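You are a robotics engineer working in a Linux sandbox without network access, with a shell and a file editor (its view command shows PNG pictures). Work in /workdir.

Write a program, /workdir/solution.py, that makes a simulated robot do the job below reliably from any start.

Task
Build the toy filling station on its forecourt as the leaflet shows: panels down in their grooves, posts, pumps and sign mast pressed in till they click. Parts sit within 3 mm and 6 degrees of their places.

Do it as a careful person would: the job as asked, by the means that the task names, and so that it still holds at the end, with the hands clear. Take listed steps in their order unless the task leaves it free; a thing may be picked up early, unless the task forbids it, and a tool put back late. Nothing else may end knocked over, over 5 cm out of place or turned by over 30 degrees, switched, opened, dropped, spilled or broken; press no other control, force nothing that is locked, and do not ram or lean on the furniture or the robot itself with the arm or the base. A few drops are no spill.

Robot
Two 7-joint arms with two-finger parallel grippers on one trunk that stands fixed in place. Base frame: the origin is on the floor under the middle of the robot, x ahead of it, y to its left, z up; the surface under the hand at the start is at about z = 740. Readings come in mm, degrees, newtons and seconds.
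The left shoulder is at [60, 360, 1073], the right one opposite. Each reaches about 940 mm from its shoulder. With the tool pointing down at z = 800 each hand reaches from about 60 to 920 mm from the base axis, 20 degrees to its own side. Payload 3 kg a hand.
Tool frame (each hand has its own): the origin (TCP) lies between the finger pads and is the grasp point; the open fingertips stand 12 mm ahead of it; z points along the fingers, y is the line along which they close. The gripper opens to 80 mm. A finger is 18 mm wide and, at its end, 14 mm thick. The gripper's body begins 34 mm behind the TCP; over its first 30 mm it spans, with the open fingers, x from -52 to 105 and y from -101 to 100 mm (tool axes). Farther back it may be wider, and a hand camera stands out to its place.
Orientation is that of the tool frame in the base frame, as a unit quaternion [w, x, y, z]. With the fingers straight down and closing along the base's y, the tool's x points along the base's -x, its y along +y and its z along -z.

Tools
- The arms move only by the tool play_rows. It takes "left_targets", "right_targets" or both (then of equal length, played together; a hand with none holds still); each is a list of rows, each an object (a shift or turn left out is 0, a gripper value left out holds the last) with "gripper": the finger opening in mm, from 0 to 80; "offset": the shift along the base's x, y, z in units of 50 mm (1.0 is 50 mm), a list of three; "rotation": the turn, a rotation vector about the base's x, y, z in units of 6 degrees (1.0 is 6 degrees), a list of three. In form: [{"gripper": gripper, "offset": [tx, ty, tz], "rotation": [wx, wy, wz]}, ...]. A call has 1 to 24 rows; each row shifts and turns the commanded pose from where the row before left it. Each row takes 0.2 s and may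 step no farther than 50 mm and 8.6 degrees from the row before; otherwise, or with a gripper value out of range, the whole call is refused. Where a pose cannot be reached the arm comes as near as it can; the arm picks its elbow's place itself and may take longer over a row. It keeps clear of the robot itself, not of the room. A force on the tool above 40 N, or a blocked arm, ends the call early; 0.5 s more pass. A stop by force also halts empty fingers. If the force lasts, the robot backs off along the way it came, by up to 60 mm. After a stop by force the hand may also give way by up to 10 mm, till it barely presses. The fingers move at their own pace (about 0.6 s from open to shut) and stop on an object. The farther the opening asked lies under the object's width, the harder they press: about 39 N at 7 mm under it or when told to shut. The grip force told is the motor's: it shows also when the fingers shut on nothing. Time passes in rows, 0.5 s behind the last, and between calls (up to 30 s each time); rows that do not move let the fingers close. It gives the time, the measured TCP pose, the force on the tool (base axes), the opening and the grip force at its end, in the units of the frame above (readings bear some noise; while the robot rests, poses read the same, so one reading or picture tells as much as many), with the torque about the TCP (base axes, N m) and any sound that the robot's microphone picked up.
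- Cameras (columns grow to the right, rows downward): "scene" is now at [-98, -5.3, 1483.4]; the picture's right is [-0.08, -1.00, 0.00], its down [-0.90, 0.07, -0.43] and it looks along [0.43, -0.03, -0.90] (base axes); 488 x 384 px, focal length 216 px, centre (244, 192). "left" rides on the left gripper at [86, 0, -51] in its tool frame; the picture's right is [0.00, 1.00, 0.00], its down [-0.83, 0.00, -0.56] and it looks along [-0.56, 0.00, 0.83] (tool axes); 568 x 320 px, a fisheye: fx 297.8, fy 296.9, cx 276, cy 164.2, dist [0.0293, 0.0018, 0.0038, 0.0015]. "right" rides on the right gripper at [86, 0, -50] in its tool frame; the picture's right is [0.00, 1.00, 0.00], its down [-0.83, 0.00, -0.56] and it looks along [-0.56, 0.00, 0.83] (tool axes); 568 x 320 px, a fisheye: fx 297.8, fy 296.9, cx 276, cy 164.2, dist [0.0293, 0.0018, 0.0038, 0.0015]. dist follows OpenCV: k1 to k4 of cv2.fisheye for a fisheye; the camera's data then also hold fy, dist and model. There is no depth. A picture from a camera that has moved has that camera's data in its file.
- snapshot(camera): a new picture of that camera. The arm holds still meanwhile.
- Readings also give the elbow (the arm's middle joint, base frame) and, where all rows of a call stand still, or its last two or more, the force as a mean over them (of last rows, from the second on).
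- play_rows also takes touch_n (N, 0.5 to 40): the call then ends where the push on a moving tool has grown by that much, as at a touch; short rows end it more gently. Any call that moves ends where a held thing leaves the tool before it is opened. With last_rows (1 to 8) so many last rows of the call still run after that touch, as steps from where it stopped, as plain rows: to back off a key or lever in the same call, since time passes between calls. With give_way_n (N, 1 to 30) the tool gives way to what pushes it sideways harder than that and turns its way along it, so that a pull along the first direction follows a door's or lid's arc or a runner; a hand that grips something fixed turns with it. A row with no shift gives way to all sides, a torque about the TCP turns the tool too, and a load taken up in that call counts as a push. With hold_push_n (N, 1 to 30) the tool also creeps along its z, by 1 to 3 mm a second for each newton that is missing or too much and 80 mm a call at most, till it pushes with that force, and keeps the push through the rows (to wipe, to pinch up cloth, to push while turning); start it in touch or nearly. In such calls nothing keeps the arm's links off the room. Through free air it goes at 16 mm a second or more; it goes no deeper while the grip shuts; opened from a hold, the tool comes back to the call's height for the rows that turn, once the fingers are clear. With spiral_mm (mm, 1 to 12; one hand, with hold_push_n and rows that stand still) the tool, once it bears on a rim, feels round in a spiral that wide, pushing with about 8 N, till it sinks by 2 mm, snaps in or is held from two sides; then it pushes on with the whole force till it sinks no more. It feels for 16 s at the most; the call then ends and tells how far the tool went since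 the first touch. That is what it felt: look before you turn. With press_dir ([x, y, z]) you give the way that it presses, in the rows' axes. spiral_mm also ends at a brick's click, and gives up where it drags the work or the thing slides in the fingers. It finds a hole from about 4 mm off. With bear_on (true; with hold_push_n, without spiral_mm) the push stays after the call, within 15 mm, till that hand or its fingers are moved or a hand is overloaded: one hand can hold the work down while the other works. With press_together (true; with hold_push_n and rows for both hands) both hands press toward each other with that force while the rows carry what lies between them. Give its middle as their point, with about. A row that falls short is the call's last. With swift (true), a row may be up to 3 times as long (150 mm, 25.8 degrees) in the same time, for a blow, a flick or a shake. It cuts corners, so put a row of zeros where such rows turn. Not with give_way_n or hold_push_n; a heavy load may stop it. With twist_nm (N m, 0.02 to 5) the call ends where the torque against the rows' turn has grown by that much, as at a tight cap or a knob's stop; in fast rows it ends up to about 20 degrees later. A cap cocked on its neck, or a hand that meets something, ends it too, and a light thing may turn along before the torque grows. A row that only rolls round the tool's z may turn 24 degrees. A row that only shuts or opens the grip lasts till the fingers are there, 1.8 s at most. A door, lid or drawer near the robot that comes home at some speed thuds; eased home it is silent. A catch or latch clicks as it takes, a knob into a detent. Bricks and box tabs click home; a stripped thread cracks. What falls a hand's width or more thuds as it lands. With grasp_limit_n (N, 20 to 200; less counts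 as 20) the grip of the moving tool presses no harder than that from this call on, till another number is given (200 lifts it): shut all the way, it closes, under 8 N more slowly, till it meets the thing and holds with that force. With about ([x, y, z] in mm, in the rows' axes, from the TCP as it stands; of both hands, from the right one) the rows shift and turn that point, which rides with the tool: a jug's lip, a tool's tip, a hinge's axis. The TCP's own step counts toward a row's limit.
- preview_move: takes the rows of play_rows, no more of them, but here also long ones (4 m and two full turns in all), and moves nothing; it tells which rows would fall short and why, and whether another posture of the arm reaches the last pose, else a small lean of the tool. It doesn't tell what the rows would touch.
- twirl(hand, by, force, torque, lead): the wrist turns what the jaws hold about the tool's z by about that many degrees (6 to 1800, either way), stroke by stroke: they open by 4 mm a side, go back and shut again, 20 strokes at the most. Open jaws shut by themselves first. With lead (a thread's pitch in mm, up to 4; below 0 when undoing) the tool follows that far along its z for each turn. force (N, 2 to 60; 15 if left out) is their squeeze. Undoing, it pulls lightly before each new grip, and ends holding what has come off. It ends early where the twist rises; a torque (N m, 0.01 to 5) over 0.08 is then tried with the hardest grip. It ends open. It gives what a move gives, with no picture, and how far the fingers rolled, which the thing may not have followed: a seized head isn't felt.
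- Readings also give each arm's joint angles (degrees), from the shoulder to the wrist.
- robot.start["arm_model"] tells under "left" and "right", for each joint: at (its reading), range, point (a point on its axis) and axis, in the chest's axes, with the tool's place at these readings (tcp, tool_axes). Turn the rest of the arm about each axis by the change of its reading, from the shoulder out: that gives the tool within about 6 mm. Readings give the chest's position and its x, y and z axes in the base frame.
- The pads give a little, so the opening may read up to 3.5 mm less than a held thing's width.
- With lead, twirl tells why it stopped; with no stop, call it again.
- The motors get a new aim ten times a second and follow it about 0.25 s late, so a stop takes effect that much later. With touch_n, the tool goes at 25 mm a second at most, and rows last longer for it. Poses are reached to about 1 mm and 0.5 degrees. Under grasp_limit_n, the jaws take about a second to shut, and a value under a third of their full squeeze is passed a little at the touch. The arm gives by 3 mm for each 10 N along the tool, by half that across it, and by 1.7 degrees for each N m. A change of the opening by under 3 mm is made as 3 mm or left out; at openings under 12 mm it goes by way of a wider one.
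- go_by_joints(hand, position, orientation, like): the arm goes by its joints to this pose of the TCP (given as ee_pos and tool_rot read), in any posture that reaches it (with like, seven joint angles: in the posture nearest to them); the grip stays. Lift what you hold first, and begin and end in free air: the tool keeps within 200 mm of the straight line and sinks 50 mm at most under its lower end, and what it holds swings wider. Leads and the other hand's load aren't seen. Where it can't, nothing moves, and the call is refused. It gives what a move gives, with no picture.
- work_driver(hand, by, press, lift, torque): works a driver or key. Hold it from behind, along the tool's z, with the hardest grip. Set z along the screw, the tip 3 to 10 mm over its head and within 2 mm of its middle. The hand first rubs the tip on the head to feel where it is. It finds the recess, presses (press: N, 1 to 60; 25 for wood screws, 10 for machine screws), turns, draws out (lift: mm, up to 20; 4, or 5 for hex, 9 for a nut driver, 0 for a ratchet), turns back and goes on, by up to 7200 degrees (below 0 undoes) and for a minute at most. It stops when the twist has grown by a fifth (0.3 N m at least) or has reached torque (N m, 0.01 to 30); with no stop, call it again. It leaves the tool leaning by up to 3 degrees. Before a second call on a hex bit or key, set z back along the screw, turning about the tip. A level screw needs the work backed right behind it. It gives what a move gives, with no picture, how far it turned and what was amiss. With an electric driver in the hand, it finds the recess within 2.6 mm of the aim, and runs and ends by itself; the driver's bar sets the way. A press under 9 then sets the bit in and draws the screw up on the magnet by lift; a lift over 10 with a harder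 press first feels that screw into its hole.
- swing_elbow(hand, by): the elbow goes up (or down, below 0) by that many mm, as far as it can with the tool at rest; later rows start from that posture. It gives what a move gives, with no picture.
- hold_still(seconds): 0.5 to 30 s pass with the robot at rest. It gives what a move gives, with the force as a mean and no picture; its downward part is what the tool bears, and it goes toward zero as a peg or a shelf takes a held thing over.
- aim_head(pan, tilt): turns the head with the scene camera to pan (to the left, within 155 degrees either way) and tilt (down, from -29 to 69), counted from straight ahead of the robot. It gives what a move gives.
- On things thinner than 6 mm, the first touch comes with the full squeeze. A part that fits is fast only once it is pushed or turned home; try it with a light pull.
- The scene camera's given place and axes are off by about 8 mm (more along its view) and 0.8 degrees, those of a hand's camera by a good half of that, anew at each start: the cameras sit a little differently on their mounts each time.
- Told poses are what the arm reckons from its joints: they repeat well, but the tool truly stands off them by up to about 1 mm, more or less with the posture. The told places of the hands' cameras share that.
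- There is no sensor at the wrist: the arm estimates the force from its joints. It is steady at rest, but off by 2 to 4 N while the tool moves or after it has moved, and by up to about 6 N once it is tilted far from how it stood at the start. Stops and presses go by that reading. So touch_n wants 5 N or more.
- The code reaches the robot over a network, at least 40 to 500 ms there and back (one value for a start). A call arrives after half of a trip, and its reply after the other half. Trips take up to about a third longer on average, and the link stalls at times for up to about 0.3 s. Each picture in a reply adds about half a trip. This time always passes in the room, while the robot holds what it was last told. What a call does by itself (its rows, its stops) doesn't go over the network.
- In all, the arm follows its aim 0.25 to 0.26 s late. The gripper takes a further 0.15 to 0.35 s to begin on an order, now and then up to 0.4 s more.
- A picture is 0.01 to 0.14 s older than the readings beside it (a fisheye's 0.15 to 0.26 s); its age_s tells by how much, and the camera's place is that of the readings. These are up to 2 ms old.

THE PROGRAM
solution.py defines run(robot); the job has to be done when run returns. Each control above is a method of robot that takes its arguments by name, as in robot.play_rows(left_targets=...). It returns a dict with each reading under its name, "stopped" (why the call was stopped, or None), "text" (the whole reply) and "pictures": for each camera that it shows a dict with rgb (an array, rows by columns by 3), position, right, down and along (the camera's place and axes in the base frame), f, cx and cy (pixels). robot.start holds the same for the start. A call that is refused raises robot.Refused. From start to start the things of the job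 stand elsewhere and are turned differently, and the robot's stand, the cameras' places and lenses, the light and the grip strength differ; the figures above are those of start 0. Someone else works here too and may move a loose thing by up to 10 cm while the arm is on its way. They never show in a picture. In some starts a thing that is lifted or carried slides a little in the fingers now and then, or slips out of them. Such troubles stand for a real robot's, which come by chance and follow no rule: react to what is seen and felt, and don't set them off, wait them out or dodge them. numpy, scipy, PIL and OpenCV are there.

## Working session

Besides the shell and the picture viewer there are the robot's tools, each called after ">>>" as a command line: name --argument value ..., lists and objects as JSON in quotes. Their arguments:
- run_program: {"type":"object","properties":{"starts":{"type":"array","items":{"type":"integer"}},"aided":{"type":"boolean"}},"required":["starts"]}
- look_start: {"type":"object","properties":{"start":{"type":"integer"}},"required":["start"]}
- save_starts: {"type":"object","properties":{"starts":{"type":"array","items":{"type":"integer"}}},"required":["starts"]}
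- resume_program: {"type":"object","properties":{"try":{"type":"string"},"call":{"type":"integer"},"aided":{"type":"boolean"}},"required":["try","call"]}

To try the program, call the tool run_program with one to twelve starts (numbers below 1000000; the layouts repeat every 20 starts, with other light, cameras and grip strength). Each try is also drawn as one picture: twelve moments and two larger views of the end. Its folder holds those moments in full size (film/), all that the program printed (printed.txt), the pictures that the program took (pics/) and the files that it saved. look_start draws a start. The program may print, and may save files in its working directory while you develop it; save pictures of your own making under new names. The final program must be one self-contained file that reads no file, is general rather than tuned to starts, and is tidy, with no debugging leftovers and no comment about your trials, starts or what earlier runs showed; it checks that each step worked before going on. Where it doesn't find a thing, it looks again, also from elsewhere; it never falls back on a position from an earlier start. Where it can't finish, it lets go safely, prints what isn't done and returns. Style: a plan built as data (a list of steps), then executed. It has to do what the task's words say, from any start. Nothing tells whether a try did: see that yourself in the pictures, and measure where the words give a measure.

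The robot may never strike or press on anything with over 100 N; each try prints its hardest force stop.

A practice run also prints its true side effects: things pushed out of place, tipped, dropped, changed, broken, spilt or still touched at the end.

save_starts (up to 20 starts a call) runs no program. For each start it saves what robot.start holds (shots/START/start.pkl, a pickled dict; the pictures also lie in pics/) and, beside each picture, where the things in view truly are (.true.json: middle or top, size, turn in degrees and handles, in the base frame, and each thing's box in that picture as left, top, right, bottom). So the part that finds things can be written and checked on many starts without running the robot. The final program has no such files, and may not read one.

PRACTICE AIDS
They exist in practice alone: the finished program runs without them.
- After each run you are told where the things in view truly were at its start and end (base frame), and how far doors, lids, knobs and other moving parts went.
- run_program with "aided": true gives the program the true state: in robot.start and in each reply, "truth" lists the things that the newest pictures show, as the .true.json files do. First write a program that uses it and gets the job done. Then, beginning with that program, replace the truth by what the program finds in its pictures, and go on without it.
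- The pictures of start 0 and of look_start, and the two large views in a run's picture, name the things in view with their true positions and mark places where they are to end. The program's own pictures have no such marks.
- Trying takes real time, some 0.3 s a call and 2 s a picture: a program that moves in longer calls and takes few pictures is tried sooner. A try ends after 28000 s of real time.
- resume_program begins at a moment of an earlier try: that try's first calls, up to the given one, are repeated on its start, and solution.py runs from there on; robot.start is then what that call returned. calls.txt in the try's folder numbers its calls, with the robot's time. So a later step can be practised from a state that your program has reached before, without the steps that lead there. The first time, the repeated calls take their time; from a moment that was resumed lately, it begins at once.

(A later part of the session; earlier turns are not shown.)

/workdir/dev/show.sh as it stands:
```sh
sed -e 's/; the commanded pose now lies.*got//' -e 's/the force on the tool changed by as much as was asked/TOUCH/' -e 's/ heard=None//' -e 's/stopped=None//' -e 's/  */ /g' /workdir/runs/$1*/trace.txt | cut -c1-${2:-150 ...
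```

>>> run_program --starts '[36,37,38,39,40,41,42,43,44,50,53,54]' --aided true

```text
start 36: the program ran to its end; ended at 1008 s after 566 calls; force stops 0; side effects: none; picture: runs/017_start36/film.png
truly, at the start (base frame, mm): red door panel middle [600.0, 200.0, 782.0], turned -90.0 degrees; blue window panel middle [600.0, 300.0, 782.0], turned -90.0 degrees; yellow wall panel middle [685.0, 200.0, 782.0], turned -90.0 degrees; red shop roof middle [617.0, -416.0, 762.0], turned -165.0 degrees; black toy ramp middle [426.0, -36.0, 758.0], turned 169.0 degrees; grooved post middle [510.0, 175.0, 792.0], turned -90.0 degrees; grooved post middle [510.0, 230.0, 792.0], turned -90.0 degrees; grooved post middle [510.0, 285.0, 792.0], turned -90.0 degrees; grooved post middle [510.0, 340.0, 792.0], turned -90.0 degrees; red toy fuel pump middle [502.0, -184.0, 758.0], turned 124.0 degrees; green toy fuel pump middle [640.0, -203.0, 758.0], turned 136.0 degrees; yellow sign mast middle [593.0, -329.0, 755.0], turned 128.0 degrees; filling station kit board middle [590.0, -30.0, 752.0], turned -90.0 degrees; toy forecourt middle [605.0, -16.0, 755.0], turned -90.0 degrees; filling station leaflet middle [918.0, -8.0, 873.0], turned -100.0 degrees
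truly, at the end (base frame, mm): red door panel middle [609.0, 56.0, 796.0], turned -90.0 degrees; blue window panel middle [645.0, 92.0, 796.0], turned 0.0 degrees; yellow wall panel middle [681.0, 56.0, 796.0], turned -90.0 degrees; red shop roof middle [646.0, 56.0, 846.0], turned -90.0 degrees; black toy ramp middle [564.0, -153.0, 758.0], turned -90.0 degrees; grooved post middle [681.0, 92.0, 796.0], turned -90.0 degrees; grooved post middle [681.0, 20.0, 796.0], turned -90.0 degrees; grooved post middle [609.0, 92.0, 796.0], turned -91.0 degrees; grooved post middle [609.0, 20.0, 796.0], turned -91.0 degrees; red toy fuel pump middle [627.0, -40.0, 784.0], turned 90.0 degrees; green toy fuel pump middle [628.0, -96.0, 784.0], turned -90.0 degrees; yellow sign mast middle [678.0, -96.0, 805.0], turned 90.0 degrees; blue lead middle [520.0, 685.0, 742.0]; blue plug middle [637.0, 662.0, 746.0], turned -90.0 degrees
The filling station is built.
calls 566 cpu 135 wall 1351

start 37: the program ran to its end; ended at 1073 s after 552 calls; force stops 0; side effects: none; picture: runs/017_start37/film.png
truly, at the start (base frame, mm): red door panel middle [450.0, 300.0, 782.0], turned -90.0 degrees; blue window panel middle [450.0, 400.0, 782.0], turned -90.0 degrees; yellow wall panel middle [535.0, 300.0, 782.0], turned -90.0 degrees; red shop roof middle [468.0, -299.0, 762.0], turned 99.0 degrees; black toy ramp middle [278.0, 94.0, 758.0], turned -26.0 degrees; grooved post middle [360.0, 275.0, 792.0], turned -90.0 degrees; grooved post middle [360.0, 330.0, 792.0], turned -90.0 degrees; grooved post middle [360.0, 385.0, 792.0], turned -90.0 degrees; grooved post middle [360.0, 440.0, 792.0], turned -90.0 degrees; red toy fuel pump middle [292.0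, 0.0, 758.0], turned 119.0 degrees; green toy fuel pump middle [537.0, -111.0, 758.0], turned 143.0 degrees; yellow sign mast middle [475.0, -59.0, 755.0], turned 71.0 degrees; filling station leaflet middle [765.0, 112.0, 873.0], turned -100.0 degrees; toy forecourt middle [455.0, 84.0, 755.0], turned -90.0 degrees; filling station kit board middle [440.0, 70.0, 752.0], turned -90.0 degrees; red t-shirt middle [733.0, 552.0, 772.0], its own corners (two of the hem, then the upper outer ends) [[654.0, 547.0, 741.0], [726.0, 556.0, 741.0], [782.0, 453.0, 741.0], [678.0, 628.0, 741.0]], the middle of its top edge [816.0, 530.0, 745.0], 20% lying open
truly, at the end (base frame, mm): red door panel middle [460.0, 156.0, 796.0], turned -90.0 degrees; blue window panel middle [495.0, 192.0, 796.0], turned 180.0 degrees; yellow wall panel middle [532.0, 156.0, 796.0], turned -90.0 degrees; red shop roof middle [496.0, 155.0, 846.0], turned 90.0 degrees; black toy ramp middle [414.0, -54.0, 758.0], turned -90.0 degrees; grooved post middle [531.0, 192.0, 796.0], turned -90.0 degrees; grooved post middle [532.0, 120.0, 796.0], turned -90.0 degrees; grooved post middle [459.0, 192.0, 796.0], turned 180.0 degrees; grooved post middle [460.0, 120.0, 796.0], turned -90.0 degrees; red toy fuel pump middle [478.0, 60.0, 784.0], turned 90.0 degrees; green toy fuel pump middle [478.0, 4.0, 784.0], turned -90.0 degrees; yellow sign mast middle [528.0, 4.0, 805.0], turned -90.0 degrees; blue plug middle [487.0, 762.0, 746.0], turned -90.0 degrees; red t-shirt middle [733.0, 552.0, 772.0], its own corners (two of the hem, then the upper outer ends) [[654.0, 547.0, 741.0], [726.0, 556.0, 741.0], [782.0, 453.0, 741.0], [678.0, 628.0, 741.0]], the middle of its top edge [816.0, 530.0, 745.0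], 20% lying open; blue lead middle [370.0, 785.0, 742.0]; blue plug middle [487.0, 808.0, 746.0], turned -90.0 degrees
The filling station is built.
calls 552 cpu 151 wall 1407

start 38: the program ran to its end; ended at 1075 s after 633 calls; force stops 0; side effects: none; picture: runs/017_start38/film.png
truly, at the start (base frame, mm): red door panel middle [450.0, 300.0, 782.0], turned -90.0 degrees; blue window panel middle [450.0, 400.0, 782.0], turned -90.0 degrees; yellow wall panel middle [535.0, 300.0, 782.0], turned -90.0 degrees; red shop roof middle [460.0, -331.0, 762.0], turned 120.0 degrees; black toy ramp middle [431.0, -88.0, 758.0], turned 71.0 degrees; grooved post middle [360.0, 275.0, 792.0], turned -90.0 degrees; grooved post middle [360.0, 330.0, 792.0], turned -90.0 degrees; grooved post middle [360.0, 385.0, 792.0], turned -90.0 degrees; grooved post middle [360.0, 440.0, 792.0], turned -90.0 degrees; red toy fuel pump middle [352.0, -120.0, 758.0], turned -105.0 degrees; green toy fuel pump middle [284.0, -175.0, 758.0], turned 38.0 degrees; yellow sign mast middle [566.0, -191.0, 755.0], turned -94.0 degrees; toy forecourt middle [455.0, 84.0, 755.0], turned -90.0 degrees; filling station kit board middle [440.0, 70.0, 752.0], turned -90.0 degrees; filling station leaflet middle [770.0, 65.0, 873.0], turned -100.0 degrees
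truly, at the end (base frame, mm): red door panel middle [460.0, 155.0, 796.0], turned -90.0 degrees; blue window panel middle [495.0, 191.0, 796.0], turned -180.0 degrees; yellow wall panel middle [531.0, 156.0, 796.0], turned -90.0 degrees; red shop roof middle [496.0, 156.0, 846.0], turned 90.0 degrees; black toy ramp middle [414.0, -53.0, 758.0], turned -90.0 degrees; grooved post middle [532.0, 192.0, 796.0], turned -90.0 degrees; grooved post middle [532.0, 120.0, 796.0], turned -90.0 degrees; grooved post middle [460.0, 192.0, 796.0], turned 180.0 degrees; grooved post middle [460.0, 120.0, 796.0], turned -90.0 degrees; red toy fuel pump middle [478.0, 60.0, 784.0], turned 90.0 degrees; green toy fuel pump middle [478.0, 4.0, 784.0], turned -90.0 degrees; yellow sign mast middle [528.0, 4.0, 805.0], turned 90.0 degrees; blue plug middle [487.0, 762.0, 746.0], turned -90.0 degrees; red t-shirt middle [733.0, 551.0, 772.0], its own corners (two of the hem, then the upper outer ends) [[654.0, 546.0, 741.0], [726.0, 556.0, 741.0], [782.0, 453.0, 741.0], [678.0, 628.0, 741.0]], the middle of its top edge [816.0, 529.0, 745.0], 20% lying open; blue lead middle [371.0, 785.0, 742.0]; blue plug middle [487.0, 808.0, 746.0], turned -90.0 degrees
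The filling station is built.
calls 633 cpu 163 wall 1480

start 39: the program ran to its end; ended at 948 s after 543 calls; force stops 0; side effects: none; picture: runs/017_start39/film.png
truly, at the start (base frame, mm): red door panel middle [550.0, 250.0, 782.0], turned -90.0 degrees; blue window panel middle [550.0, 350.0, 782.0], turned -90.0 degrees; yellow wall panel middle [635.0, 250.0, 782.0], turned -90.0 degrees; red shop roof middle [550.0, -387.0, 762.0], turned -148.0 degrees; black toy ramp middle [380.0, -102.0, 758.0], turned -27.0 degrees; grooved post middle [460.0, 225.0, 792.0], turned -90.0 degrees; grooved post middle [460.0, 280.0, 792.0], turned -90.0 degrees; grooved post middle [460.0, 335.0, 792.0], turned -90.0 degrees; grooved post middle [460.0, 390.0, 792.0], turned -90.0 degrees; red toy fuel pump middle [420.0, -187.0, 758.0], turned 133.0 degrees; green toy fuel pump middle [508.0, -117.0, 758.0], turned -80.0 degrees; yellow sign mast middle [374.0, -269.0, 755.0], turned 136.0 degrees; toy forecourt middle [555.0, 34.0, 755.0], turned -90.0 degrees; filling station kit board middle [540.0, 20.0, 752.0], turned -90.0 degrees; filling station leaflet middle [833.0, -28.0, 873.0], turned -92.0 degrees; red t-shirt middle [833.0, 502.0, 772.0], its own corners (two of the hem, then the upper outer ends) [[754.0, 497.0, 741.0], [826.0, 506.0, 741.0], [882.0, 403.0, 741.0], [778.0, 578.0, 741.0]], the middle of its top edge [916.0, 480.0, 745.0], 20% lying open
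truly, at the end (base frame, mm): red door panel middle [560.0, 106.0, 796.0], turned -90.0 degrees; blue window panel middle [596.0, 142.0, 796.0], turned 0.0 degrees; yellow wall panel middle [631.0, 106.0, 796.0], turned -90.0 degrees; red shop roof middle [596.0, 105.0, 846.0], turned -90.0 degrees; black toy ramp middle [513.0, -103.0, 758.0], turned -90.0 degrees; grooved post middle [631.0, 142.0, 796.0], turned -90.0 degrees; grooved post middle [631.0, 70.0, 796.0], turned -90.0 degrees; grooved post middle [559.0, 142.0, 796.0], turned -90.0 degrees; grooved post middle [559.0, 70.0, 796.0], turned -90.0 degrees; red toy fuel pump middle [577.0, 10.0, 784.0], turned -91.0 degrees; green toy fuel pump middle [577.0, -46.0, 784.0], turned -90.0 degrees; yellow sign mast middle [627.0, -46.0, 805.0], turned -90.0 degrees; blue lead middle [470.0, 735.0, 742.0]
The filling station is built.
calls 543 cpu 137 wall 1304

start 40: the program ran to its end; ended at 957 s after 547 calls; force stops 0; side effects: none; picture: runs/017_start40/film.png
truly, at the start (base frame, mm): red door panel middle [450.0, 200.0, 782.0], turned -90.0 degrees; blue window panel middle [450.0, 300.0, 782.0], turned -90.0 degrees; yellow wall panel middle [535.0, 200.0, 782.0], turned -90.0 degrees; red shop roof middle [485.0, -409.0, 762.0], turned 171.0 degrees; black toy ramp middle [304.0, 7.0, 758.0], turned -175.0 degrees; grooved post middle [360.0, 175.0, 792.0], turned -90.0 degrees; grooved post middle [360.0, 230.0, 792.0], turned -90.0 degrees; grooved post middle [360.0, 285.0, 792.0], turned -90.0 degrees; grooved post middle [360.0, 340.0, 792.0], turned -90.0 degrees; red toy fuel pump middle [533.0, -190.0, 762.0], turned -87.0 degrees; green toy fuel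 pump middle [333.0, -182.0, 758.0], turned 80.0 degrees; yellow sign mast middle [489.0, -195.0, 755.0], turned -158.0 degrees; filling station leaflet middle [757.0, -16.0, 873.0], turned -98.0 degrees; red t-shirt middle [733.0, 451.0, 772.0], its own corners (two of the hem, then the upper outer ends) [[654.0, 446.0, 741.0], [726.0, 456.0, 741.0], [782.0, 353.0, 741.0], [678.0, 528.0, 741.0]], the middle of its top edge [816.0, 429.0, 745.0], 20% lying open; toy forecourt middle [455.0, -16.0, 755.0], turned -90.0 degrees; filling station kit board middle [440.0, -30.0, 752.0], turned -90.0 degrees
truly, at the end (base frame, mm): red door panel middle [459.0, 56.0, 796.0], turned -90.0 degrees; blue window panel middle [496.0, 92.0, 796.0], turned 0.0 degrees; yellow wall panel middle [532.0, 56.0, 796.0], turned -90.0 degrees; red shop roof middle [496.0, 56.0, 846.0], turned 90.0 degrees; black toy ramp middle [414.0, -154.0, 758.0], turned -90.0 degrees; grooved post middle [531.0, 92.0, 796.0], turned -90.0 degrees; grooved post middle [531.0, 20.0, 796.0], turned -90.0 degrees; grooved post middle [459.0, 92.0, 796.0], turned -90.0 degrees; grooved post middle [459.0, 20.0, 796.0], turned 180.0 degrees; red toy fuel pump middle [477.0, -40.0, 784.0], turned -90.0 degrees; green toy fuel pump middle [477.0, -96.0, 784.0], turned -90.0 degrees; yellow sign mast middle [527.0, -96.0, 805.0], turned -90.0 degrees; blue plug middle [487.0, 662.0, 746.0], turned -90.0 degrees; red t-shirt middle [733.0, 451.0, 772.0], its own corners (two of the hem, then the upper outer ends) [[654.0, 446.0, 741.0], [726.0, 456.0, 741.0], [782.0, 353.0, 741.0], [678.0, 528.0, 741.0]], the middle of its top edge [816.0, 429.0, 745.0], 20% lying open; blue lead middle [371.0, 685.0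, 742.0]; blue plug middle [487.0, 708.0, 746.0], turned -90.0 degrees
The filling station is built.
calls 547 cpu 120 wall 1281

start 41: the program ran to its end; ended at 862 s after 572 calls; force stops 0; side effects: none; picture: runs/017_start41/film.png
truly, at the start (base frame, mm): red door panel middle [700.0, 250.0, 782.0], turned -90.0 degrees; blue window panel middle [700.0, 350.0, 782.0], turned -90.0 degrees; yellow wall panel middle [785.0, 250.0, 782.0], turned -90.0 degrees; red shop roof middle [591.0, -345.0, 762.0], turned 72.0 degrees; black toy ramp middle [704.0, -189.0, 758.0], turned -172.0 degrees; grooved post middle [610.0, 225.0, 792.0], turned -90.0 degrees; grooved post middle [610.0, 280.0, 792.0], turned -90.0 degrees; grooved post middle [610.0, 335.0, 792.0], turned -90.0 degrees; grooved post middle [610.0, 390.0, 792.0], turned -90.0 degrees; red toy fuel pump middle [665.0, -253.0, 758.0], turned -180.0 degrees; green toy fuel pump middle [784.0, -137.0, 758.0], turned -97.0 degrees; yellow sign mast middle [668.0, -110.0, 755.0], turned 91.0 degrees; toy forecourt middle [705.0, 34.0, 755.0], turned -90.0 degrees; filling station kit board middle [690.0, 20.0, 752.0], turned -90.0 degrees; filling station leaflet middle [999.0, 100.0, 873.0], turned -86.0 degrees
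truly, at the end (base frame, mm): red door panel middle [710.0, 105.0, 796.0], turned -90.0 degrees; blue window panel middle [746.0, 142.0, 797.0], turned -179.0 degrees; yellow wall panel middle [781.0, 105.0, 796.0], turned -90.0 degrees; red shop roof middle [746.0, 105.0, 846.0], turned 90.0 degrees; black toy ramp middle [664.0, -103.0, 758.0], turned -90.0 degrees; grooved post middle [782.0, 69.0, 795.0], turned -90.0 degrees; grooved post middle [710.0, 142.0, 796.0], turned -89.0 degrees; grooved post middle [710.0, 70.0, 796.0], turned -90.0 degrees; red toy fuel pump middle [728.0, 10.0, 784.0], turned -90.0 degrees; green toy fuel pump middle [728.0, -46.0, 784.0], turned -90.0 degrees; yellow sign mast middle [778.0, -46.0, 805.0], turned 91.0 degrees
The filling station is built.
calls 572 cpu 104 wall 1191

start 42: the program ran to its end; ended at 915 s after 533 calls; force stops 0; side effects: none; picture: runs/017_start42/film.png
truly, at the start (base frame, mm): red door panel middle [600.0, 250.0, 782.0], turned -90.0 degrees; blue window panel middle [600.0, 350.0, 782.0], turned -90.0 degrees; yellow wall panel middle [685.0, 250.0, 782.0], turned -90.0 degrees; red shop roof middle [704.0, -347.0, 762.0], turned -56.0 degrees; black toy ramp middle [426.0, -217.0, 758.0], turned 99.0 degrees; grooved post middle [510.0, 225.0, 792.0], turned -90.0 degrees; grooved post middle [510.0, 280.0, 792.0], turned -90.0 degrees; grooved post middle [510.0, 335.0, 792.0], turned -90.0 degrees; grooved post middle [510.0, 390.0, 792.0], turned -90.0 degrees; red toy fuel pump middle [549.0, -252.0, 758.0], turned -44.0 degrees; green toy fuel pump middle [549.0, -152.0, 758.0], turned -178.0 degrees; yellow sign mast middle [658.0, -242.0,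 755.0], turned -175.0 degrees; toy forecourt middle [605.0, 34.0, 755.0], turned -90.0 degrees; filling station kit board middle [590.0, 20.0, 752.0], turned -90.0 degrees
truly, at the end (base frame, mm): red door panel middle [610.0, 105.0, 796.0], turned -90.0 degrees; blue window panel middle [646.0, 141.0, 796.0], turned 0.0 degrees; yellow wall panel middle [682.0, 105.0, 796.0], turned -90.0 degrees; red shop roof middle [646.0, 106.0, 846.0], turned -90.0 degrees; black toy ramp middle [564.0, -103.0, 758.0], turned -90.0 degrees; grooved post middle [682.0, 142.0, 796.0], turned -90.0 degrees; grooved post middle [682.0, 70.0, 796.0], turned -90.0 degrees; grooved post middle [610.0, 142.0, 796.0], turned -90.0 degrees; grooved post middle [610.0, 70.0, 796.0], turned -90.0 degrees; red toy fuel pump middle [628.0, 10.0, 784.0], turned -90.0 degrees; green toy fuel pump middle [628.0, -46.0, 784.0], turned -90.0 degrees; yellow sign mast middle [678.0, -46.0, 805.0], turned 90.0 degrees; blue lead middle [520.0, 735.0, 742.0]
The filling station is built.
calls 533 cpu 141 wall 1302

start 43: the program ran to its end; ended at 1036 s after 569 calls; force stops 0; side effects: none; picture: runs/017_start43/film.png
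truly, at the start (base frame, mm): red door panel middle [500.0, 150.0, 782.0], turned -90.0 degrees; blue window panel middle [500.0, 250.0, 782.0], turned -90.0 degrees; yellow wall panel middle [585.0, 150.0, 782.0], turned -90.0 degrees; red shop roof middle [626.0, -449.0, 762.0], turned -21.0 degrees; black toy ramp middle [326.0, -241.0, 758.0], turned 21.0 degrees; grooved post middle [410.0, 125.0, 792.0], turned -90.0 degrees; grooved post middle [410.0, 180.0, 792.0], turned -90.0 degrees; grooved post middle [410.0, 235.0, 792.0], turned -90.0 degrees; grooved post middle [410.0, 290.0, 792.0], turned -90.0 degrees; red toy fuel pump middle [609.0, -243.0, 758.0], turned -122.0 degrees; green toy fuel pump middle [419.0, -253.0, 758.0], turned -76.0 degrees; yellow sign mast middle [540.0, -280.0, 755.0], turned 140.0 degrees; toy forecourt middle [505.0, -66.0, 755.0], turned -90.0 degrees; filling station leaflet middle [799.0, 20.0, 873.0], turned -89.0 degrees; filling station kit board middle [490.0, -80.0, 752.0], turned -90.0 degrees; red t-shirt middle [783.0, 402.0, 772.0], its own corners (two of the hem, then the upper outer ends) [[704.0, 397.0, 741.0], [776.0, 406.0, 741.0], [832.0, 303.0, 741.0], [728.0, 478.0, 741.0]], the middle of its top edge [866.0, 380.0, 745.0], 20% lying open
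truly, at the end (base frame, mm): red door panel middle [509.0, 6.0, 796.0], turned -90.0 degrees; blue window panel middle [546.0, 42.0, 796.0], turned 0.0 degrees; yellow wall panel middle [581.0, 6.0, 796.0], turned -90.0 degrees; red shop roof middle [545.0, 6.0, 846.0], turned 91.0 degrees; black toy ramp middle [464.0, -204.0, 758.0], turned -89.0 degrees; grooved post middle [581.0, 42.0, 796.0], turned -90.0 degrees; grooved post middle [581.0, -30.0, 796.0], turned -90.0 degrees; grooved post middle [509.0, 42.0, 796.0], turned -90.0 degrees; grooved post middle [509.0, -30.0, 796.0], turned -90.0 degrees; red toy fuel pump middle [528.0, -90.0, 784.0], turned -90.0 degrees; green toy fuel pump middle [528.0, -146.0, 784.0], turned -90.0 degrees; yellow sign mast middle [578.0, -146.0, 805.0], turned 90.0 degrees; blue plug middle [537.0, 612.0, 746.0], turned -90.0 degrees; blue lead middle [420.0, 635.0, 742.0]; blue plug middle [537.0, 658.0, 746.0], turned -90.0 degrees; red t-shirt middle [783.0, 402.0, 772.0], its own corners (two of the hem, then the upper outer ends) [[704.0, 397.0, 741.0], [776.0, 406.0, 741.0], [832.0, 303.0, 741.0], [728.0, 478.0, 741.0]], the middle of its top edge [866.0, 380.0, 745.0], 20% lying open
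The filling station is built.
calls 569 cpu 151 wall 1425

start 44: the program ran to its end; ended at 1077 s after 567 calls; force stops 0; side effects: none; picture: runs/017_start44/film.png
truly, at the start (base frame, mm): red door panel middle [500.0, 200.0, 782.0], turned -90.0 degrees; blue window panel middle [500.0, 300.0, 782.0], turned -90.0 degrees; yellow wall panel middle [585.0, 200.0, 782.0], turned -90.0 degrees; red shop roof middle [552.0, -426.0, 762.0], turned 14.0 degrees; black toy ramp middle [360.0, -260.0, 758.0], turned 97.0 degrees; grooved post middle [410.0, 175.0, 792.0], turned -90.0 degrees; grooved post middle [410.0, 230.0, 792.0], turned -90.0 degrees; grooved post middle [410.0, 285.0, 792.0], turned -90.0 degrees; grooved post middle [410.0, 340.0, 792.0], turned -90.0 degrees; red toy fuel pump middle [336.0, -138.0, 758.0], turned 95.0 degrees; green toy fuel pump middle [553.0, -204.0, 758.0], turned -86.0 degrees; yellow sign mast middle [454.0, -191.0, 755.0], turned -134.0 degrees; toy forecourt middle [505.0, -16.0, 755.0], turned -90.0 degrees; filling station kit board middle [490.0, -30.0, 752.0], turned -90.0 degrees; filling station leaflet middle [800.0, -83.0, 873.0], turned -83.0 degrees
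truly, at the end (base frame, mm): red door panel middle [509.0, 56.0, 796.0], turned -90.0 degrees; blue window panel middle [545.0, 92.0, 796.0], turned 0.0 degrees; yellow wall panel middle [581.0, 56.0, 796.0], turned -90.0 degrees; red shop roof middle [545.0, 56.0, 846.0], turned 90.0 degrees; black toy ramp middle [463.0, -153.0, 758.0], turned -90.0 degrees; grooved post middle [581.0, 92.0, 796.0], turned -90.0 degrees; grooved post middle [581.0, 20.0, 796.0], turned -90.0 degrees; grooved post middle [509.0, 92.0, 796.0], turned -91.0 degrees; grooved post middle [509.0, 20.0, 796.0], turned -90.0 degrees; red toy fuel pump middle [527.0, -40.0, 784.0], turned 90.0 degrees; green toy fuel pump middle [527.0, -96.0, 784.0], turned -90.0 degrees; yellow sign mast middle [577.0, -96.0, 805.0], turned 90.0 degrees; blue plug middle [537.0, 662.0, 746.0], turned -90.0 degrees; blue lead middle [420.0, 685.0, 742.0]; blue plug middle [537.0, 708.0, 746.0], turned -90.0 degrees; red t-shirt middle [783.0, 452.0, 772.0], its own corners (two of the hem, then the upper outer ends) [[704.0, 447.0, 741.0], [776.0, 456.0, 741.0], [832.0, 353.0, 741.0], [728.0, 528.0, 741.0]], the middle of its top edge [866.0, 430.0, 745.0], 20% lying open
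The filling station is built.
calls 567 cpu 155 wall 1469

start 50: the program ran to its end; ended at 1044 s after 580 calls; force stops 0; side effects: none; picture: runs/017_start50/film.png
truly, at the start (base frame, mm): red door panel middle [600.0, 250.0, 782.0], turned -90.0 degrees; blue window panel middle [600.0, 350.0, 782.0], turned -90.0 degrees; yellow wall panel middle [685.0, 250.0, 782.0], turned -90.0 degrees; red shop roof middle [695.0, -398.0, 762.0], turned 155.0 degrees; black toy ramp middle [570.0, -204.0, 758.0], turned 24.0 degrees; grooved post middle [510.0, 225.0, 792.0], turned -90.0 degrees; grooved post middle [510.0, 280.0, 792.0], turned -90.0 degrees; grooved post middle [510.0, 335.0, 792.0], turned -90.0 degrees; grooved post middle [510.0, 390.0, 792.0], turned -90.0 degrees; red toy fuel pump middle [484.0, -136.0, 758.0], turned -96.0 degrees; green toy fuel pump middle [544.0, -136.0, 758.0], turned 131.0 degrees; yellow sign mast middle [717.0, -250.0, 755.0], turned -102.0 degrees; toy forecourt middle [605.0, 34.0, 755.0], turned -90.0 degrees; filling station kit board middle [590.0, 20.0, 752.0], turned -90.0 degrees; filling station leaflet middle [911.0, 47.0, 873.0], turned -85.0 degrees
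truly, at the end (base frame, mm): red door panel middle [610.0, 105.0, 796.0], turned -90.0 degrees; blue window panel middle [645.0, 141.0, 796.0], turned 0.0 degrees; yellow wall panel middle [681.0, 105.0, 796.0], turned -90.0 degrees; red shop roof middle [644.0, 105.0, 846.0], turned 90.0 degrees; black toy ramp middle [564.0, -103.0, 758.0], turned -90.0 degrees; grooved post middle [681.0, 142.0, 796.0], turned -90.0 degrees; grooved post middle [681.0, 70.0, 795.0], turned -89.0 degrees; grooved post middle [609.0, 142.0, 796.0], turned -90.0 degrees; grooved post middle [609.0, 70.0, 796.0], turned -90.0 degrees; red toy fuel pump middle [627.0, 10.0, 784.0], turned 90.0 degrees; green toy fuel pump middle [627.0, -46.0, 784.0], turned -90.0 degrees; yellow sign mast middle [677.0, -46.0, 805.0], turned -90.0 degrees; blue lead middle [521.0, 735.0, 742.0]; blue plug middle [637.0, 712.0, 746.0], turned -90.0 degrees
The filling station is built.
calls 580 cpu 115 wall 1403

start 53: the program ran to its end; ended at 1188 s after 579 calls; force stops 0; side effects: none; picture: runs/017_start53/film.png
truly, at the start (base frame, mm): red door panel middle [450.0, 200.0, 782.0], turned -90.0 degrees; blue window panel middle [450.0, 300.0, 782.0], turned -90.0 degrees; yellow wall panel middle [535.0, 200.0, 782.0], turned -90.0 degrees; red shop roof middle [513.0, -456.0, 762.0], turned 75.0 degrees; black toy ramp middle [337.0, -193.0, 758.0], turned -77.0 degrees; grooved post middle [360.0, 175.0, 792.0], turned -90.0 degrees; grooved post middle [360.0, 230.0, 792.0], turned -90.0 degrees; grooved post middle [360.0, 285.0, 792.0], turned -90.0 degrees; grooved post middle [360.0, 340.0, 792.0], turned -90.0 degrees; red toy fuel pump middle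 [313.0, -70.0, 758.0], turned 155.0 degrees; green toy fuel pump middle [477.0, -291.0, 758.0], turned -47.0 degrees; yellow sign mast middle [396.0, -275.0, 755.0], turned 110.0 degrees; toy forecourt middle [455.0, -16.0, 755.0], turned -90.0 degrees; filling station kit board middle [440.0, -30.0, 752.0], turned -90.0 degrees; filling station leaflet middle [768.0, 51.0, 873.0], turned -94.0 degrees; red t-shirt middle [733.0, 451.0, 772.0], its own corners (two of the hem, then the upper outer ends) [[654.0, 446.0, 741.0], [726.0, 456.0, 741.0], [782.0, 353.0, 741.0], [678.0, 528.0, 741.0]], the middle of its top edge [816.0, 429.0, 745.0], 20% lying open
truly, at the end (base frame, mm): red door panel middle [460.0, 55.0, 796.0], turned -90.0 degrees; blue window panel middle [495.0, 91.0, 796.0], turned 0.0 degrees; yellow wall panel middle [531.0, 55.0, 796.0], turned -90.0 degrees; red shop roof middle [496.0, 55.0, 846.0], turned 90.0 degrees; black toy ramp middle [413.0, -154.0, 758.0], turned -90.0 degrees; grooved post middle [531.0, 91.0, 796.0], turned -90.0 degrees; grooved post middle [531.0, 19.0, 796.0], turned -90.0 degrees; grooved post middle [459.0, 91.0, 796.0], turned -90.0 degrees; grooved post middle [459.0, 19.0, 796.0], turned 90.0 degrees; red toy fuel pump middle [477.0, -41.0, 784.0], turned 90.0 degrees; green toy fuel pump middle [477.0, -97.0, 784.0], turned -90.0 degrees; yellow sign mast middle [527.0, -97.0, 805.0], turned -90.0 degrees; blue plug middle [487.0, 662.0, 746.0], turned -90.0 degrees; red t-shirt middle [733.0, 451.0, 772.0], its own corners (two of the hem, then the upper outer ends) [[654.0, 446.0, 741.0], [726.0, 456.0, 741.0], [782.0, 353.0, 741.0], [678.0, 528.0, 741.0]], the middle of its top edge [816.0, 429.0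, 745.0], 20% lying open; blue lead middle [371.0, 685.0, 742.0]; blue plug middle [487.0, 708.0, 746.0], turned -90.0 degrees
The filling station is built.
calls 579 cpu 127 wall 1484

start 54: the program ran to its end; ended at 1244 s after 628 calls; force stops 0; side effects: none; picture: runs/017_start54/film.png
truly, at the start (base frame, mm): red door panel middle [550.0, 250.0, 782.0], turned -90.0 degrees; blue window panel middle [550.0, 350.0, 782.0], turned -90.0 degrees; yellow wall panel middle [635.0, 250.0, 782.0], turned -90.0 degrees; red shop roof middle [658.0, -372.0, 762.0], turned 125.0 degrees; black toy ramp middle [663.0, -155.0, 758.0], turned -7.0 degrees; grooved post middle [460.0, 225.0, 792.0], turned -90.0 degrees; grooved post middle [460.0, 280.0, 792.0], turned -90.0 degrees; grooved post middle [460.0, 335.0, 792.0], turned -90.0 degrees; grooved post middle [460.0, 390.0, 792.0], turned -90.0 degrees; red toy fuel pump middle [399.0, -106.0, 758.0], turned 100.0 degrees; green toy fuel pump middle [493.0, -164.0, 758.0], turned -151.0 degrees; yellow sign mast middle [575.0, -149.0, 755.0], turned -151.0 degrees; toy forecourt middle [555.0, 34.0, 755.0], turned -90.0 degrees; filling station kit board middle [540.0, 20.0, 752.0], turned -90.0 degrees; filling station leaflet middle [858.0, 53.0, 873.0], turned -98.0 degrees
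truly, at the end (base frame, mm): red door panel middle [560.0, 106.0, 796.0], turned -90.0 degrees; blue window panel middle [595.0, 141.0, 796.0], turned 0.0 degrees; yellow wall panel middle [632.0, 105.0, 796.0], turned -90.0 degrees; red shop roof middle [596.0, 105.0, 846.0], turned 90.0 degrees; black toy ramp middle [514.0, -104.0, 758.0], turned -90.0 degrees; grooved post middle [632.0, 142.0, 796.0], turned -90.0 degrees; grooved post middle [632.0, 70.0, 795.0], turned -90.0 degrees; grooved post middle [560.0, 142.0, 796.0], turned -90.0 degrees; grooved post middle [560.0, 70.0, 796.0], turned 180.0 degrees; red toy fuel pump middle [578.0, 10.0, 784.0], turned 90.0 degrees; green toy fuel pump middle [578.0, -46.0, 784.0], turned -90.0 degrees; yellow sign mast middle [628.0, -46.0, 805.0], turned 90.0 degrees; blue lead middle [470.0, 735.0, 742.0]
The filling station is built.
calls 628 cpu 173 wall 1583
```

```bash
cd /workdir && cp -r src src_017 && python dev/brief.py 017 | cut -c1-260 | head -90
```

```text
# 017_start36 The filling station is built. | calls 566 cpu 135 wall 1351
   survey: insp 0.79 e1 (looks 0, stops 0)
   green pump: it slipped out of the fingers; insp 0.79 e1 (looks 2, stops 0)
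# 017_start37 The filling station is built. | calls 552 cpu 151 wall 1407
   survey: insp 0.78 e1 x2 (looks 0, stops 0)
   red pump: insp 0.80 e2 (looks 2, stops 0)
# 017_start38 The filling station is built. | calls 633 cpu 163 wall 1480
   survey: insp 0.81 e1 (looks 0, stops 0)
   post 2:  (looks 3, stops 0)
   post 4:  (looks 3, stops 0)
   sign mast:  (looks 3, stops 0)
   red pump:  (looks 3, stops 0)
   green pump:  (looks 3, stops 0)
   ramp: detour@560; insp 0.77 e1 x2 (looks 1, stops 0)
# 017_start39 The filling station is built. | calls 543 cpu 137 wall 1304
   survey: insp 0.01 e486; insp 0.78 e1 (looks 0, stops 0)
   red door: pop@307 (looks 1, stops 0)
# 017_start40 The filling station is built. | calls 547 cpu 120 wall 1281
   survey: insp 0.68 e1 x3 (looks 0, stops 0)
   sign mast:  (looks 3, stops 0)
# 017_start41 The filling station is built. | calls 572 cpu 104 wall 1191
   survey: insp 0.88 e1 (looks 0, stops 0)
   red pump:  (looks 3, stops 0)
   ramp:  (looks 3, stops 0)
# 017_start42 The filling station is built. | calls 533 cpu 141 wall 1302
   survey: insp 0.62 e1 (looks 0, stops 0)
   yellow wall: it does not sit in its place; insp 0.85 e1 (looks 1, stops 0)
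# 017_start43 The filling station is built. | calls 569 cpu 151 wall 1425
   survey: insp 0.76 e1 x2 (looks 0, stops 0)
   sign mast:  (looks 3, stops 0)
# 017_start44 The filling station is built. | calls 567 cpu 155 wall 1469
   red door: it slipped out of the fingers; insp 0.73 e1 (looks 1, stops 0)
   red pump:  (looks 3, stops 0)
# 017_start50 The filling station is built. | calls 580 cpu 115 wall 1403
   survey: insp 0.82 e1 (looks 0, stops 0)
   yellow wall: pop@226 (looks 3, stops 2)
   sign mast:  (looks 3, stops 0)
# 017_start53 The filling station is built. | calls 579 cpu 127 wall 1484
   survey: insp 0.82 e1 x3 (looks 0, stops 0)
   post 4: the other hand finds no place to w (looks 4, stops 0)
   red pump:  (looks 3, stops 0)
# 017_start54 The filling station is built. | calls 628 cpu 173 wall 1583
   survey: insp 0.75 e1 (looks 0, stops 0)
   post 3: it slipped out of the fingers x2; insp 0.83 e1 x2 (looks 1, stops 0)
   post 4: it slipped out of the fingers; insp 0.70 e2 (looks 4, stops 0)
   yellow wall: it does not sit in its place; insp 0.85 e0 (looks 1, stops 0)
```

View /workdir/runs/017_start54/film.png

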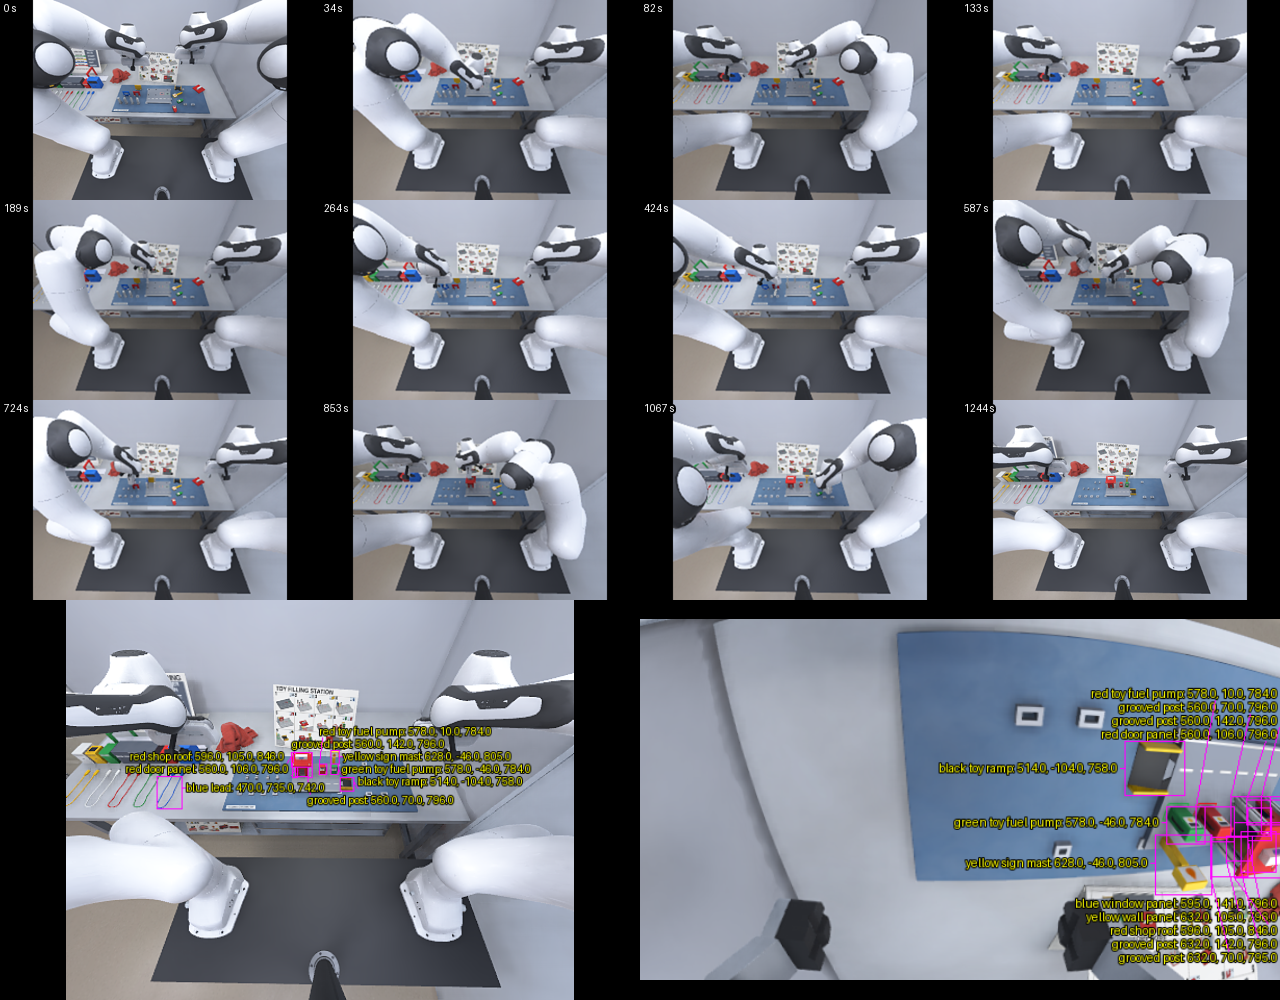

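```bash
cd /workdir && sh dev/show.sh 017_start50 200 | sed -n '/== yellow wall/,/== blue/p' | cut -c1-200; echo ------; sh dev/show.sh 017_start39 200 | sed -n '/== red door/,/== roof/p'| cut -c1-200; echo -----; sh dev/show.sh 017_start42 200 | sed -n '/== yellow wall/,/== blue/p'| cut -c1-200
```

```text
== yellow wall 355.2
 [197] route 0.6s l w4.0 at[ 0. 0. 60.] lean0 yaw-90 c0.1+0.0 -> l w4.0 at[ 0. 0. 60.] lean0 yaw-90 c0.1+0.6 
 [213] vantage yaw45 lean26 d318
 [218] refit_forecourt right 0.88 [ 1.06 1.19 0.03 0. -0.16 -0.05]
 [218] held 0.91/83 0.84/111 moved [ 0.66 -0.54 -0.73 0.28 -0.37 0.74] gap 3.4
 [225] push h=72.6 nose [0.08 0.01] [-0.12 -0.16 -0.13] F [-2.2 -1.5 0.4] 
 [226] play_rows stopped=stopped in row 4 (left hand): TOUCH heard=pop
 [226] push h=69.0 nose [-0.1 0.92] [-0.2 -0.08 -0.13] F [-0.7 1.8 0.1] STOP
 [227] play_rows heard=snap
 [230] refit_forecourt right 0.87 [ 1.03 1.16 0.16 0.08 -0.14 -0.07]
 [230] held 0.77/89 0.80/110 moved [-0.09 -0.06 -0.35 -0.03 -0.1 0.12] gap 3.4
 [236] push h=71.8 nose [0.17 0.03] [-0.13 -0.38 -0.22] F [ 0. 1. -0.8] 
 [237] play_rows stopped=stopped in row 4 (left hand): TOUCH
 [237] push h=70.3 nose [-0.21 0.85] [-0.22 -0.3 -0.22] F [-2.3 0.5 -0.1] STOP
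 [241] refit_forecourt right 0.87 [ 1.08 1.18 0.12 0.07 -0.15 -0.07]
 [241] held 0.75/83 0.80/110 moved [ 0.23 0.26 -0.06 -0.07 -0.06 -0.54] gap 3.4
 [244] push h=71.9 nose [-0.32 0.17] [0.02 0.14 0.31] F [-0.2 0.2 2. ] 
 [245] push h=1.8 nose [-0.41 0.02] [0.02 0.14 0.31] F [-1.9 1.8 -1.4] 
 [253] sits [ 0.14 0.22 -0.05 0.19 0.51 0.6 ]
== blue window 436.2
------
== red door 450.8
 [274] route 0.7s l w4.0 at[ 0. 0. 60.] lean10 yaw-91 c0.3+0.0 -> l w4.0 at[ 0. 0. 60.] lean10 yaw-90 c0.3+0.0 
 [289] vantage yaw135 lean26 d318
 [294] held 0.89/80 0.90/142 moved [ 1.27 0.28 -0.21 0.01 -0.5 0.24] gap 3.6
 [305] push h=72.8 nose [-0.04 0.14] [-0.04 0.37 -0.07] F [-0.7 -0.6 1.1] 
 [306] push h=1.4 nose [-0.03 0.21] [-0.02 0.21 0.09] F [0.4 1.1 4.7] 
 [307] play_rows heard=pop
 [309] play_rows heard=snap
 [314] sits [ 0.23 0.09 0.8 -0.21 0.59 0.1 ]
== roof 511.6
-----
== yellow wall 329.2
 [193] route 0.8s l w4.0 at[ 0. 0. 60.] lean1 yaw-90 c0.1+0.0 -> l w4.0 at[ 0. 0. 60.] lean0 yaw-90 c0.1+0.6 
 [209] vantage yaw45 lean26 d318
 [214] held 0.95/90 0.86/111 moved [ 0.42 0.03 -0.27 -0.04 -0.27 -0.06] gap 3.5
 [223] push h=72.4 nose [ 0.04 -0.23] [ 0.29 -0.47 -0.12] F [1.5 0.1 1.3] 
 [224] push h=2.2 nose [-0. -0.22] [ 0.29 -0.47 -0.12] F [0.8 0.9 0.5] 
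 [232] sits [ 2.54 0.09 -0.6 -0.21 1.25 0.14]
yellow wall: it does not sit in its place
 [232] LOST yellow wall placed=False
 [240] refit_lying yellow wall 0.85 v=2 n=8 [681. 105. 795.] err 1 tilt 1/0 d=231
 [240] sits [-0.38 0.05 0.14 -0.36 0.94 -0.04]
== blue window 399.5
```

```bash
cd /workdir && sh dev/show.sh 017_start54 200 | sed -n '/== post 3/,/== blue/p' | cut -c1-200; echo ------; sh dev/show.sh 017_start53 200 | sed -n '/== post 4/,/== yellow/p'| cut -c1-200
```

```text
== post 3 252.2
 [134] route 2.0s l w16.0 at[ 0. 0. 59.] lean10 yaw-0 c0.3+0.0 -> l w16.0 at[ 0. 0. 59.] lean10 yaw-0 c0.3+0.0 
 [145] play_rows stopped=stopped in row 3 (left hand): the held thing left the tool; the commanded pose is now the measured one
 [145] LOST post 3 placed=False
post 3: it slipped out of the fingers
 [151] refit_lying post 3 0.83 v=2 n=8 [459. 335. 793.] err 1 tilt 0/0 d=234
 [151] route 1.4s l w16.0 at[ 0. 0. 59.] lean10 yaw-180 c0.4+0.0 -> l w16.0 at[ 0. 0. 59.] lean10 yaw180 c0.3+0.0 
 [160] play_rows stopped=stopped in row 3 (left hand): the held thing left the tool; the commanded pose is now the measured one
 [160] LOST post 3 placed=False
post 3: it slipped out of the fingers
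 [167] refit_lying post 3 0.79 v=2 n=8 [460. 335. 793.] err 1 tilt 0/0 d=234
 [167] route 2.2s l w16.0 at[ 0. 0. 59.] lean0 yaw-90 c0.7+0.0 -> l w16.0 at[ 0. 0. 59.] lean0 yaw-90 c0.0+0.0 
 [170] refit_lying post 4 0.63 v=1 n=5 [460. 390. 793.] err 1 tilt 0/0 d=135
 [179] vantage yaw135 lean26 d288
 [184] held 0.80/60 0.61/130 moved [-0.01 -0.33 -0.08 -0.07 -0.12 -0.03] gap 15.8
 [189] push h=4.9 nose [ 0.25 -0.16] [0.1 0.06 0.3 ] F [ 1.3 -2.4 0.3] 
 [190] push h=1.4 nose [ 0.36 -0.26] [0.1 0.06 0.3 ] F [ 1.7 -1.9 0.6] 
 [192] play_rows heard=snap
 [199] sits [ 0.2 -0.06 0.14 -0.25 -0.08 0.35]
== post 4 386.9
 [199] route 1.8s l w16.0 at[ 0. 0. 59.] lean10 yaw-0 c0.4+0.0 -> l w16.0 at[ 0. 0. 59.] lean10 yaw-0 c0.3+0.0 
 [211] play_rows stopped=stopped in row 10 (left hand): the held thing left the tool; the commanded pose is now the measured one heard=thud
 [211] LOST post 4 placed=False
post 4: it slipped out of the fingers
 [217] refit_lying post 4 0.70 v=2 n=7 [505. 252. 758.] err 2 tilt 90/90 d=273
 [217] route 7.5s l w16.0 at[ 0. -6. 14.] lean1 yaw-4 c0.1+1.4 -> r w16.0 at[ 0. 0. 59.] lean0 yaw90 c0.6+0.0 meet [ 534. -129. 929.]
 [226] route 5.7s -> r w16.0 at[ 0. 0. 59.] lean0 yaw90 c0.6+0.0 meet [ 534. -129. 929.]
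 [233] held 0.59/112 moved [ 2.72 0.33 1.92 -0.13 4.06 0.39] gap 15.3
 [235] route 4.1s -> r w16.0 at[ 0. 0. 59.] lean0 yaw90 c0.6+0.0 meet [ 534. -129. 929.]
 [243] held 0.76/165 moved [-4.31 -0.3 1.15 -0.06 -0.6 -0.43] gap 15.3
 [245] route 4.4s -> r w16.0 at[ 0. 0. 59.] lean0 yaw90 c0.6+0.0 meet [ 534. -129. 931.]
 [253] held 0.74/93 moved [ 0.6 -0.46 -1.19 0.06 -0.23 0.04] gap 15.3
 [265] vantage yaw-105 lean26 d318
 [270] held 0.89/94 0.74/134 moved [-1.4 -0.23 1.12 -0.18 1.15 -0.02] gap 15.8
 [278] push h=4.5 nose [0.4 0.15] [0.26 0.03 0.08] F [ 0.2 -0.4 0.8] 
 [279] push h=2.0 nose [ 0.4 -0.04] [0.26 0.03 0.08] F [-0.5 0.1 0.6] 
 [282] play_rows heard=snap
 [289] sits [ 0.2 -0.08 0.19 0.09 -0.26 -0.58]
== yellow wall 585.8
 [289] route 0.9s l w4.0 at[ 0. 0. 60.] lean0 yaw-90 c0.1+0.0 -> l w4.0 at[ 0. 0. 60.] lean0 yaw-90 c0.1+0.6 
 [305] vantage yaw45 lean26 d318
 [310] held 0.93/94 0.82/111 moved [ 0.29 -0.54 -0.9 0.05 -0.38 0.36] gap 3.6
 [313] push h=71.2 nose [-0.18 0.24] [-0.16 0.03 -0.34] F [ 2. -1.5 0.2] 
 [314] push h=1.2 nose [-0.15 0.51] [-0.16 -0.13 -0.34] F [2.4 0.2 2.7] 
 [322] sits [ 2.63 1.01 -0.21 0.78 0.68 -0.11]
yellow wall: it does not sit in its place
 [322] LOST yellow wall placed=False
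 [330] refit_lying yellow wall 0.85 v=2 n=8 [631. 106. 796.] err 0 tilt 0/0 d=230
 [330] sits [ 0.81 0.06 0.28 -0.05 -0.12 -0.46]
== blue window 661.6
------
== post 4 345.2
 [168] route 1.7s l w16.0 at[ 0. 0. 59.] lean20 yaw-0 c2.2+0.0 -> l w16.0 at[ 0. 0. 59.] lean20 yaw-90 c1.1+0.0 
 [173] refit_lying post 4 0.54 v=1 n=1 [359. 340. 792.] err 1 tilt 0/0 d=152
 [173] refit_lying post 4 0.63 v=1 n=5 [358. 340. 793.] err 2 tilt 3/0 d=151
 [182] vantage yaw135 lean26 d318
 [187] held 0.69/111 0.50/145 moved [-5.07 -0.37 6.95 0.28 -1.04 0.15] gap 15.7
 [191] vantage yaw135 lean26 d318
 [196] held 0.88/89 0.72/136 moved [ 3.87 -0.09 -7.14 -0.16 -2.07 -0.19] gap 15.7
post 4: the other hand finds no place to watch from
 [203] vantage yaw120 lean26 d288
 [208] held 0.74/88 0.76/132 moved [ 0.4 0.8 -0.24 -0.15 -0.28 0.06] gap 15.7
 [216] push h=9.4 nose [-0.29 0.32] [ 0.03 -0.47 -0.27] F [-4.7 5.9 12.7] 
 [220] held 0.92/89 0.84/130 moved [-0.7 0.03 0.41 -0.03 0.08 -0.05] gap 15.7
 [224] push h=4.6 nose [0.22 0.14] [-0.04 0.14 0.22] F [-1.8 1.4 1.5] 
 [225] push h=2.3 nose [0.42 0.23] [-0.04 0.14 0.22] F [-0.3 0.4 0.9] 
 [227] play_rows heard=snap
 [234] sits [ 0.37 0.01 0.51 -0.12 -0.26 0.93]
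== yellow wall 471.5
```

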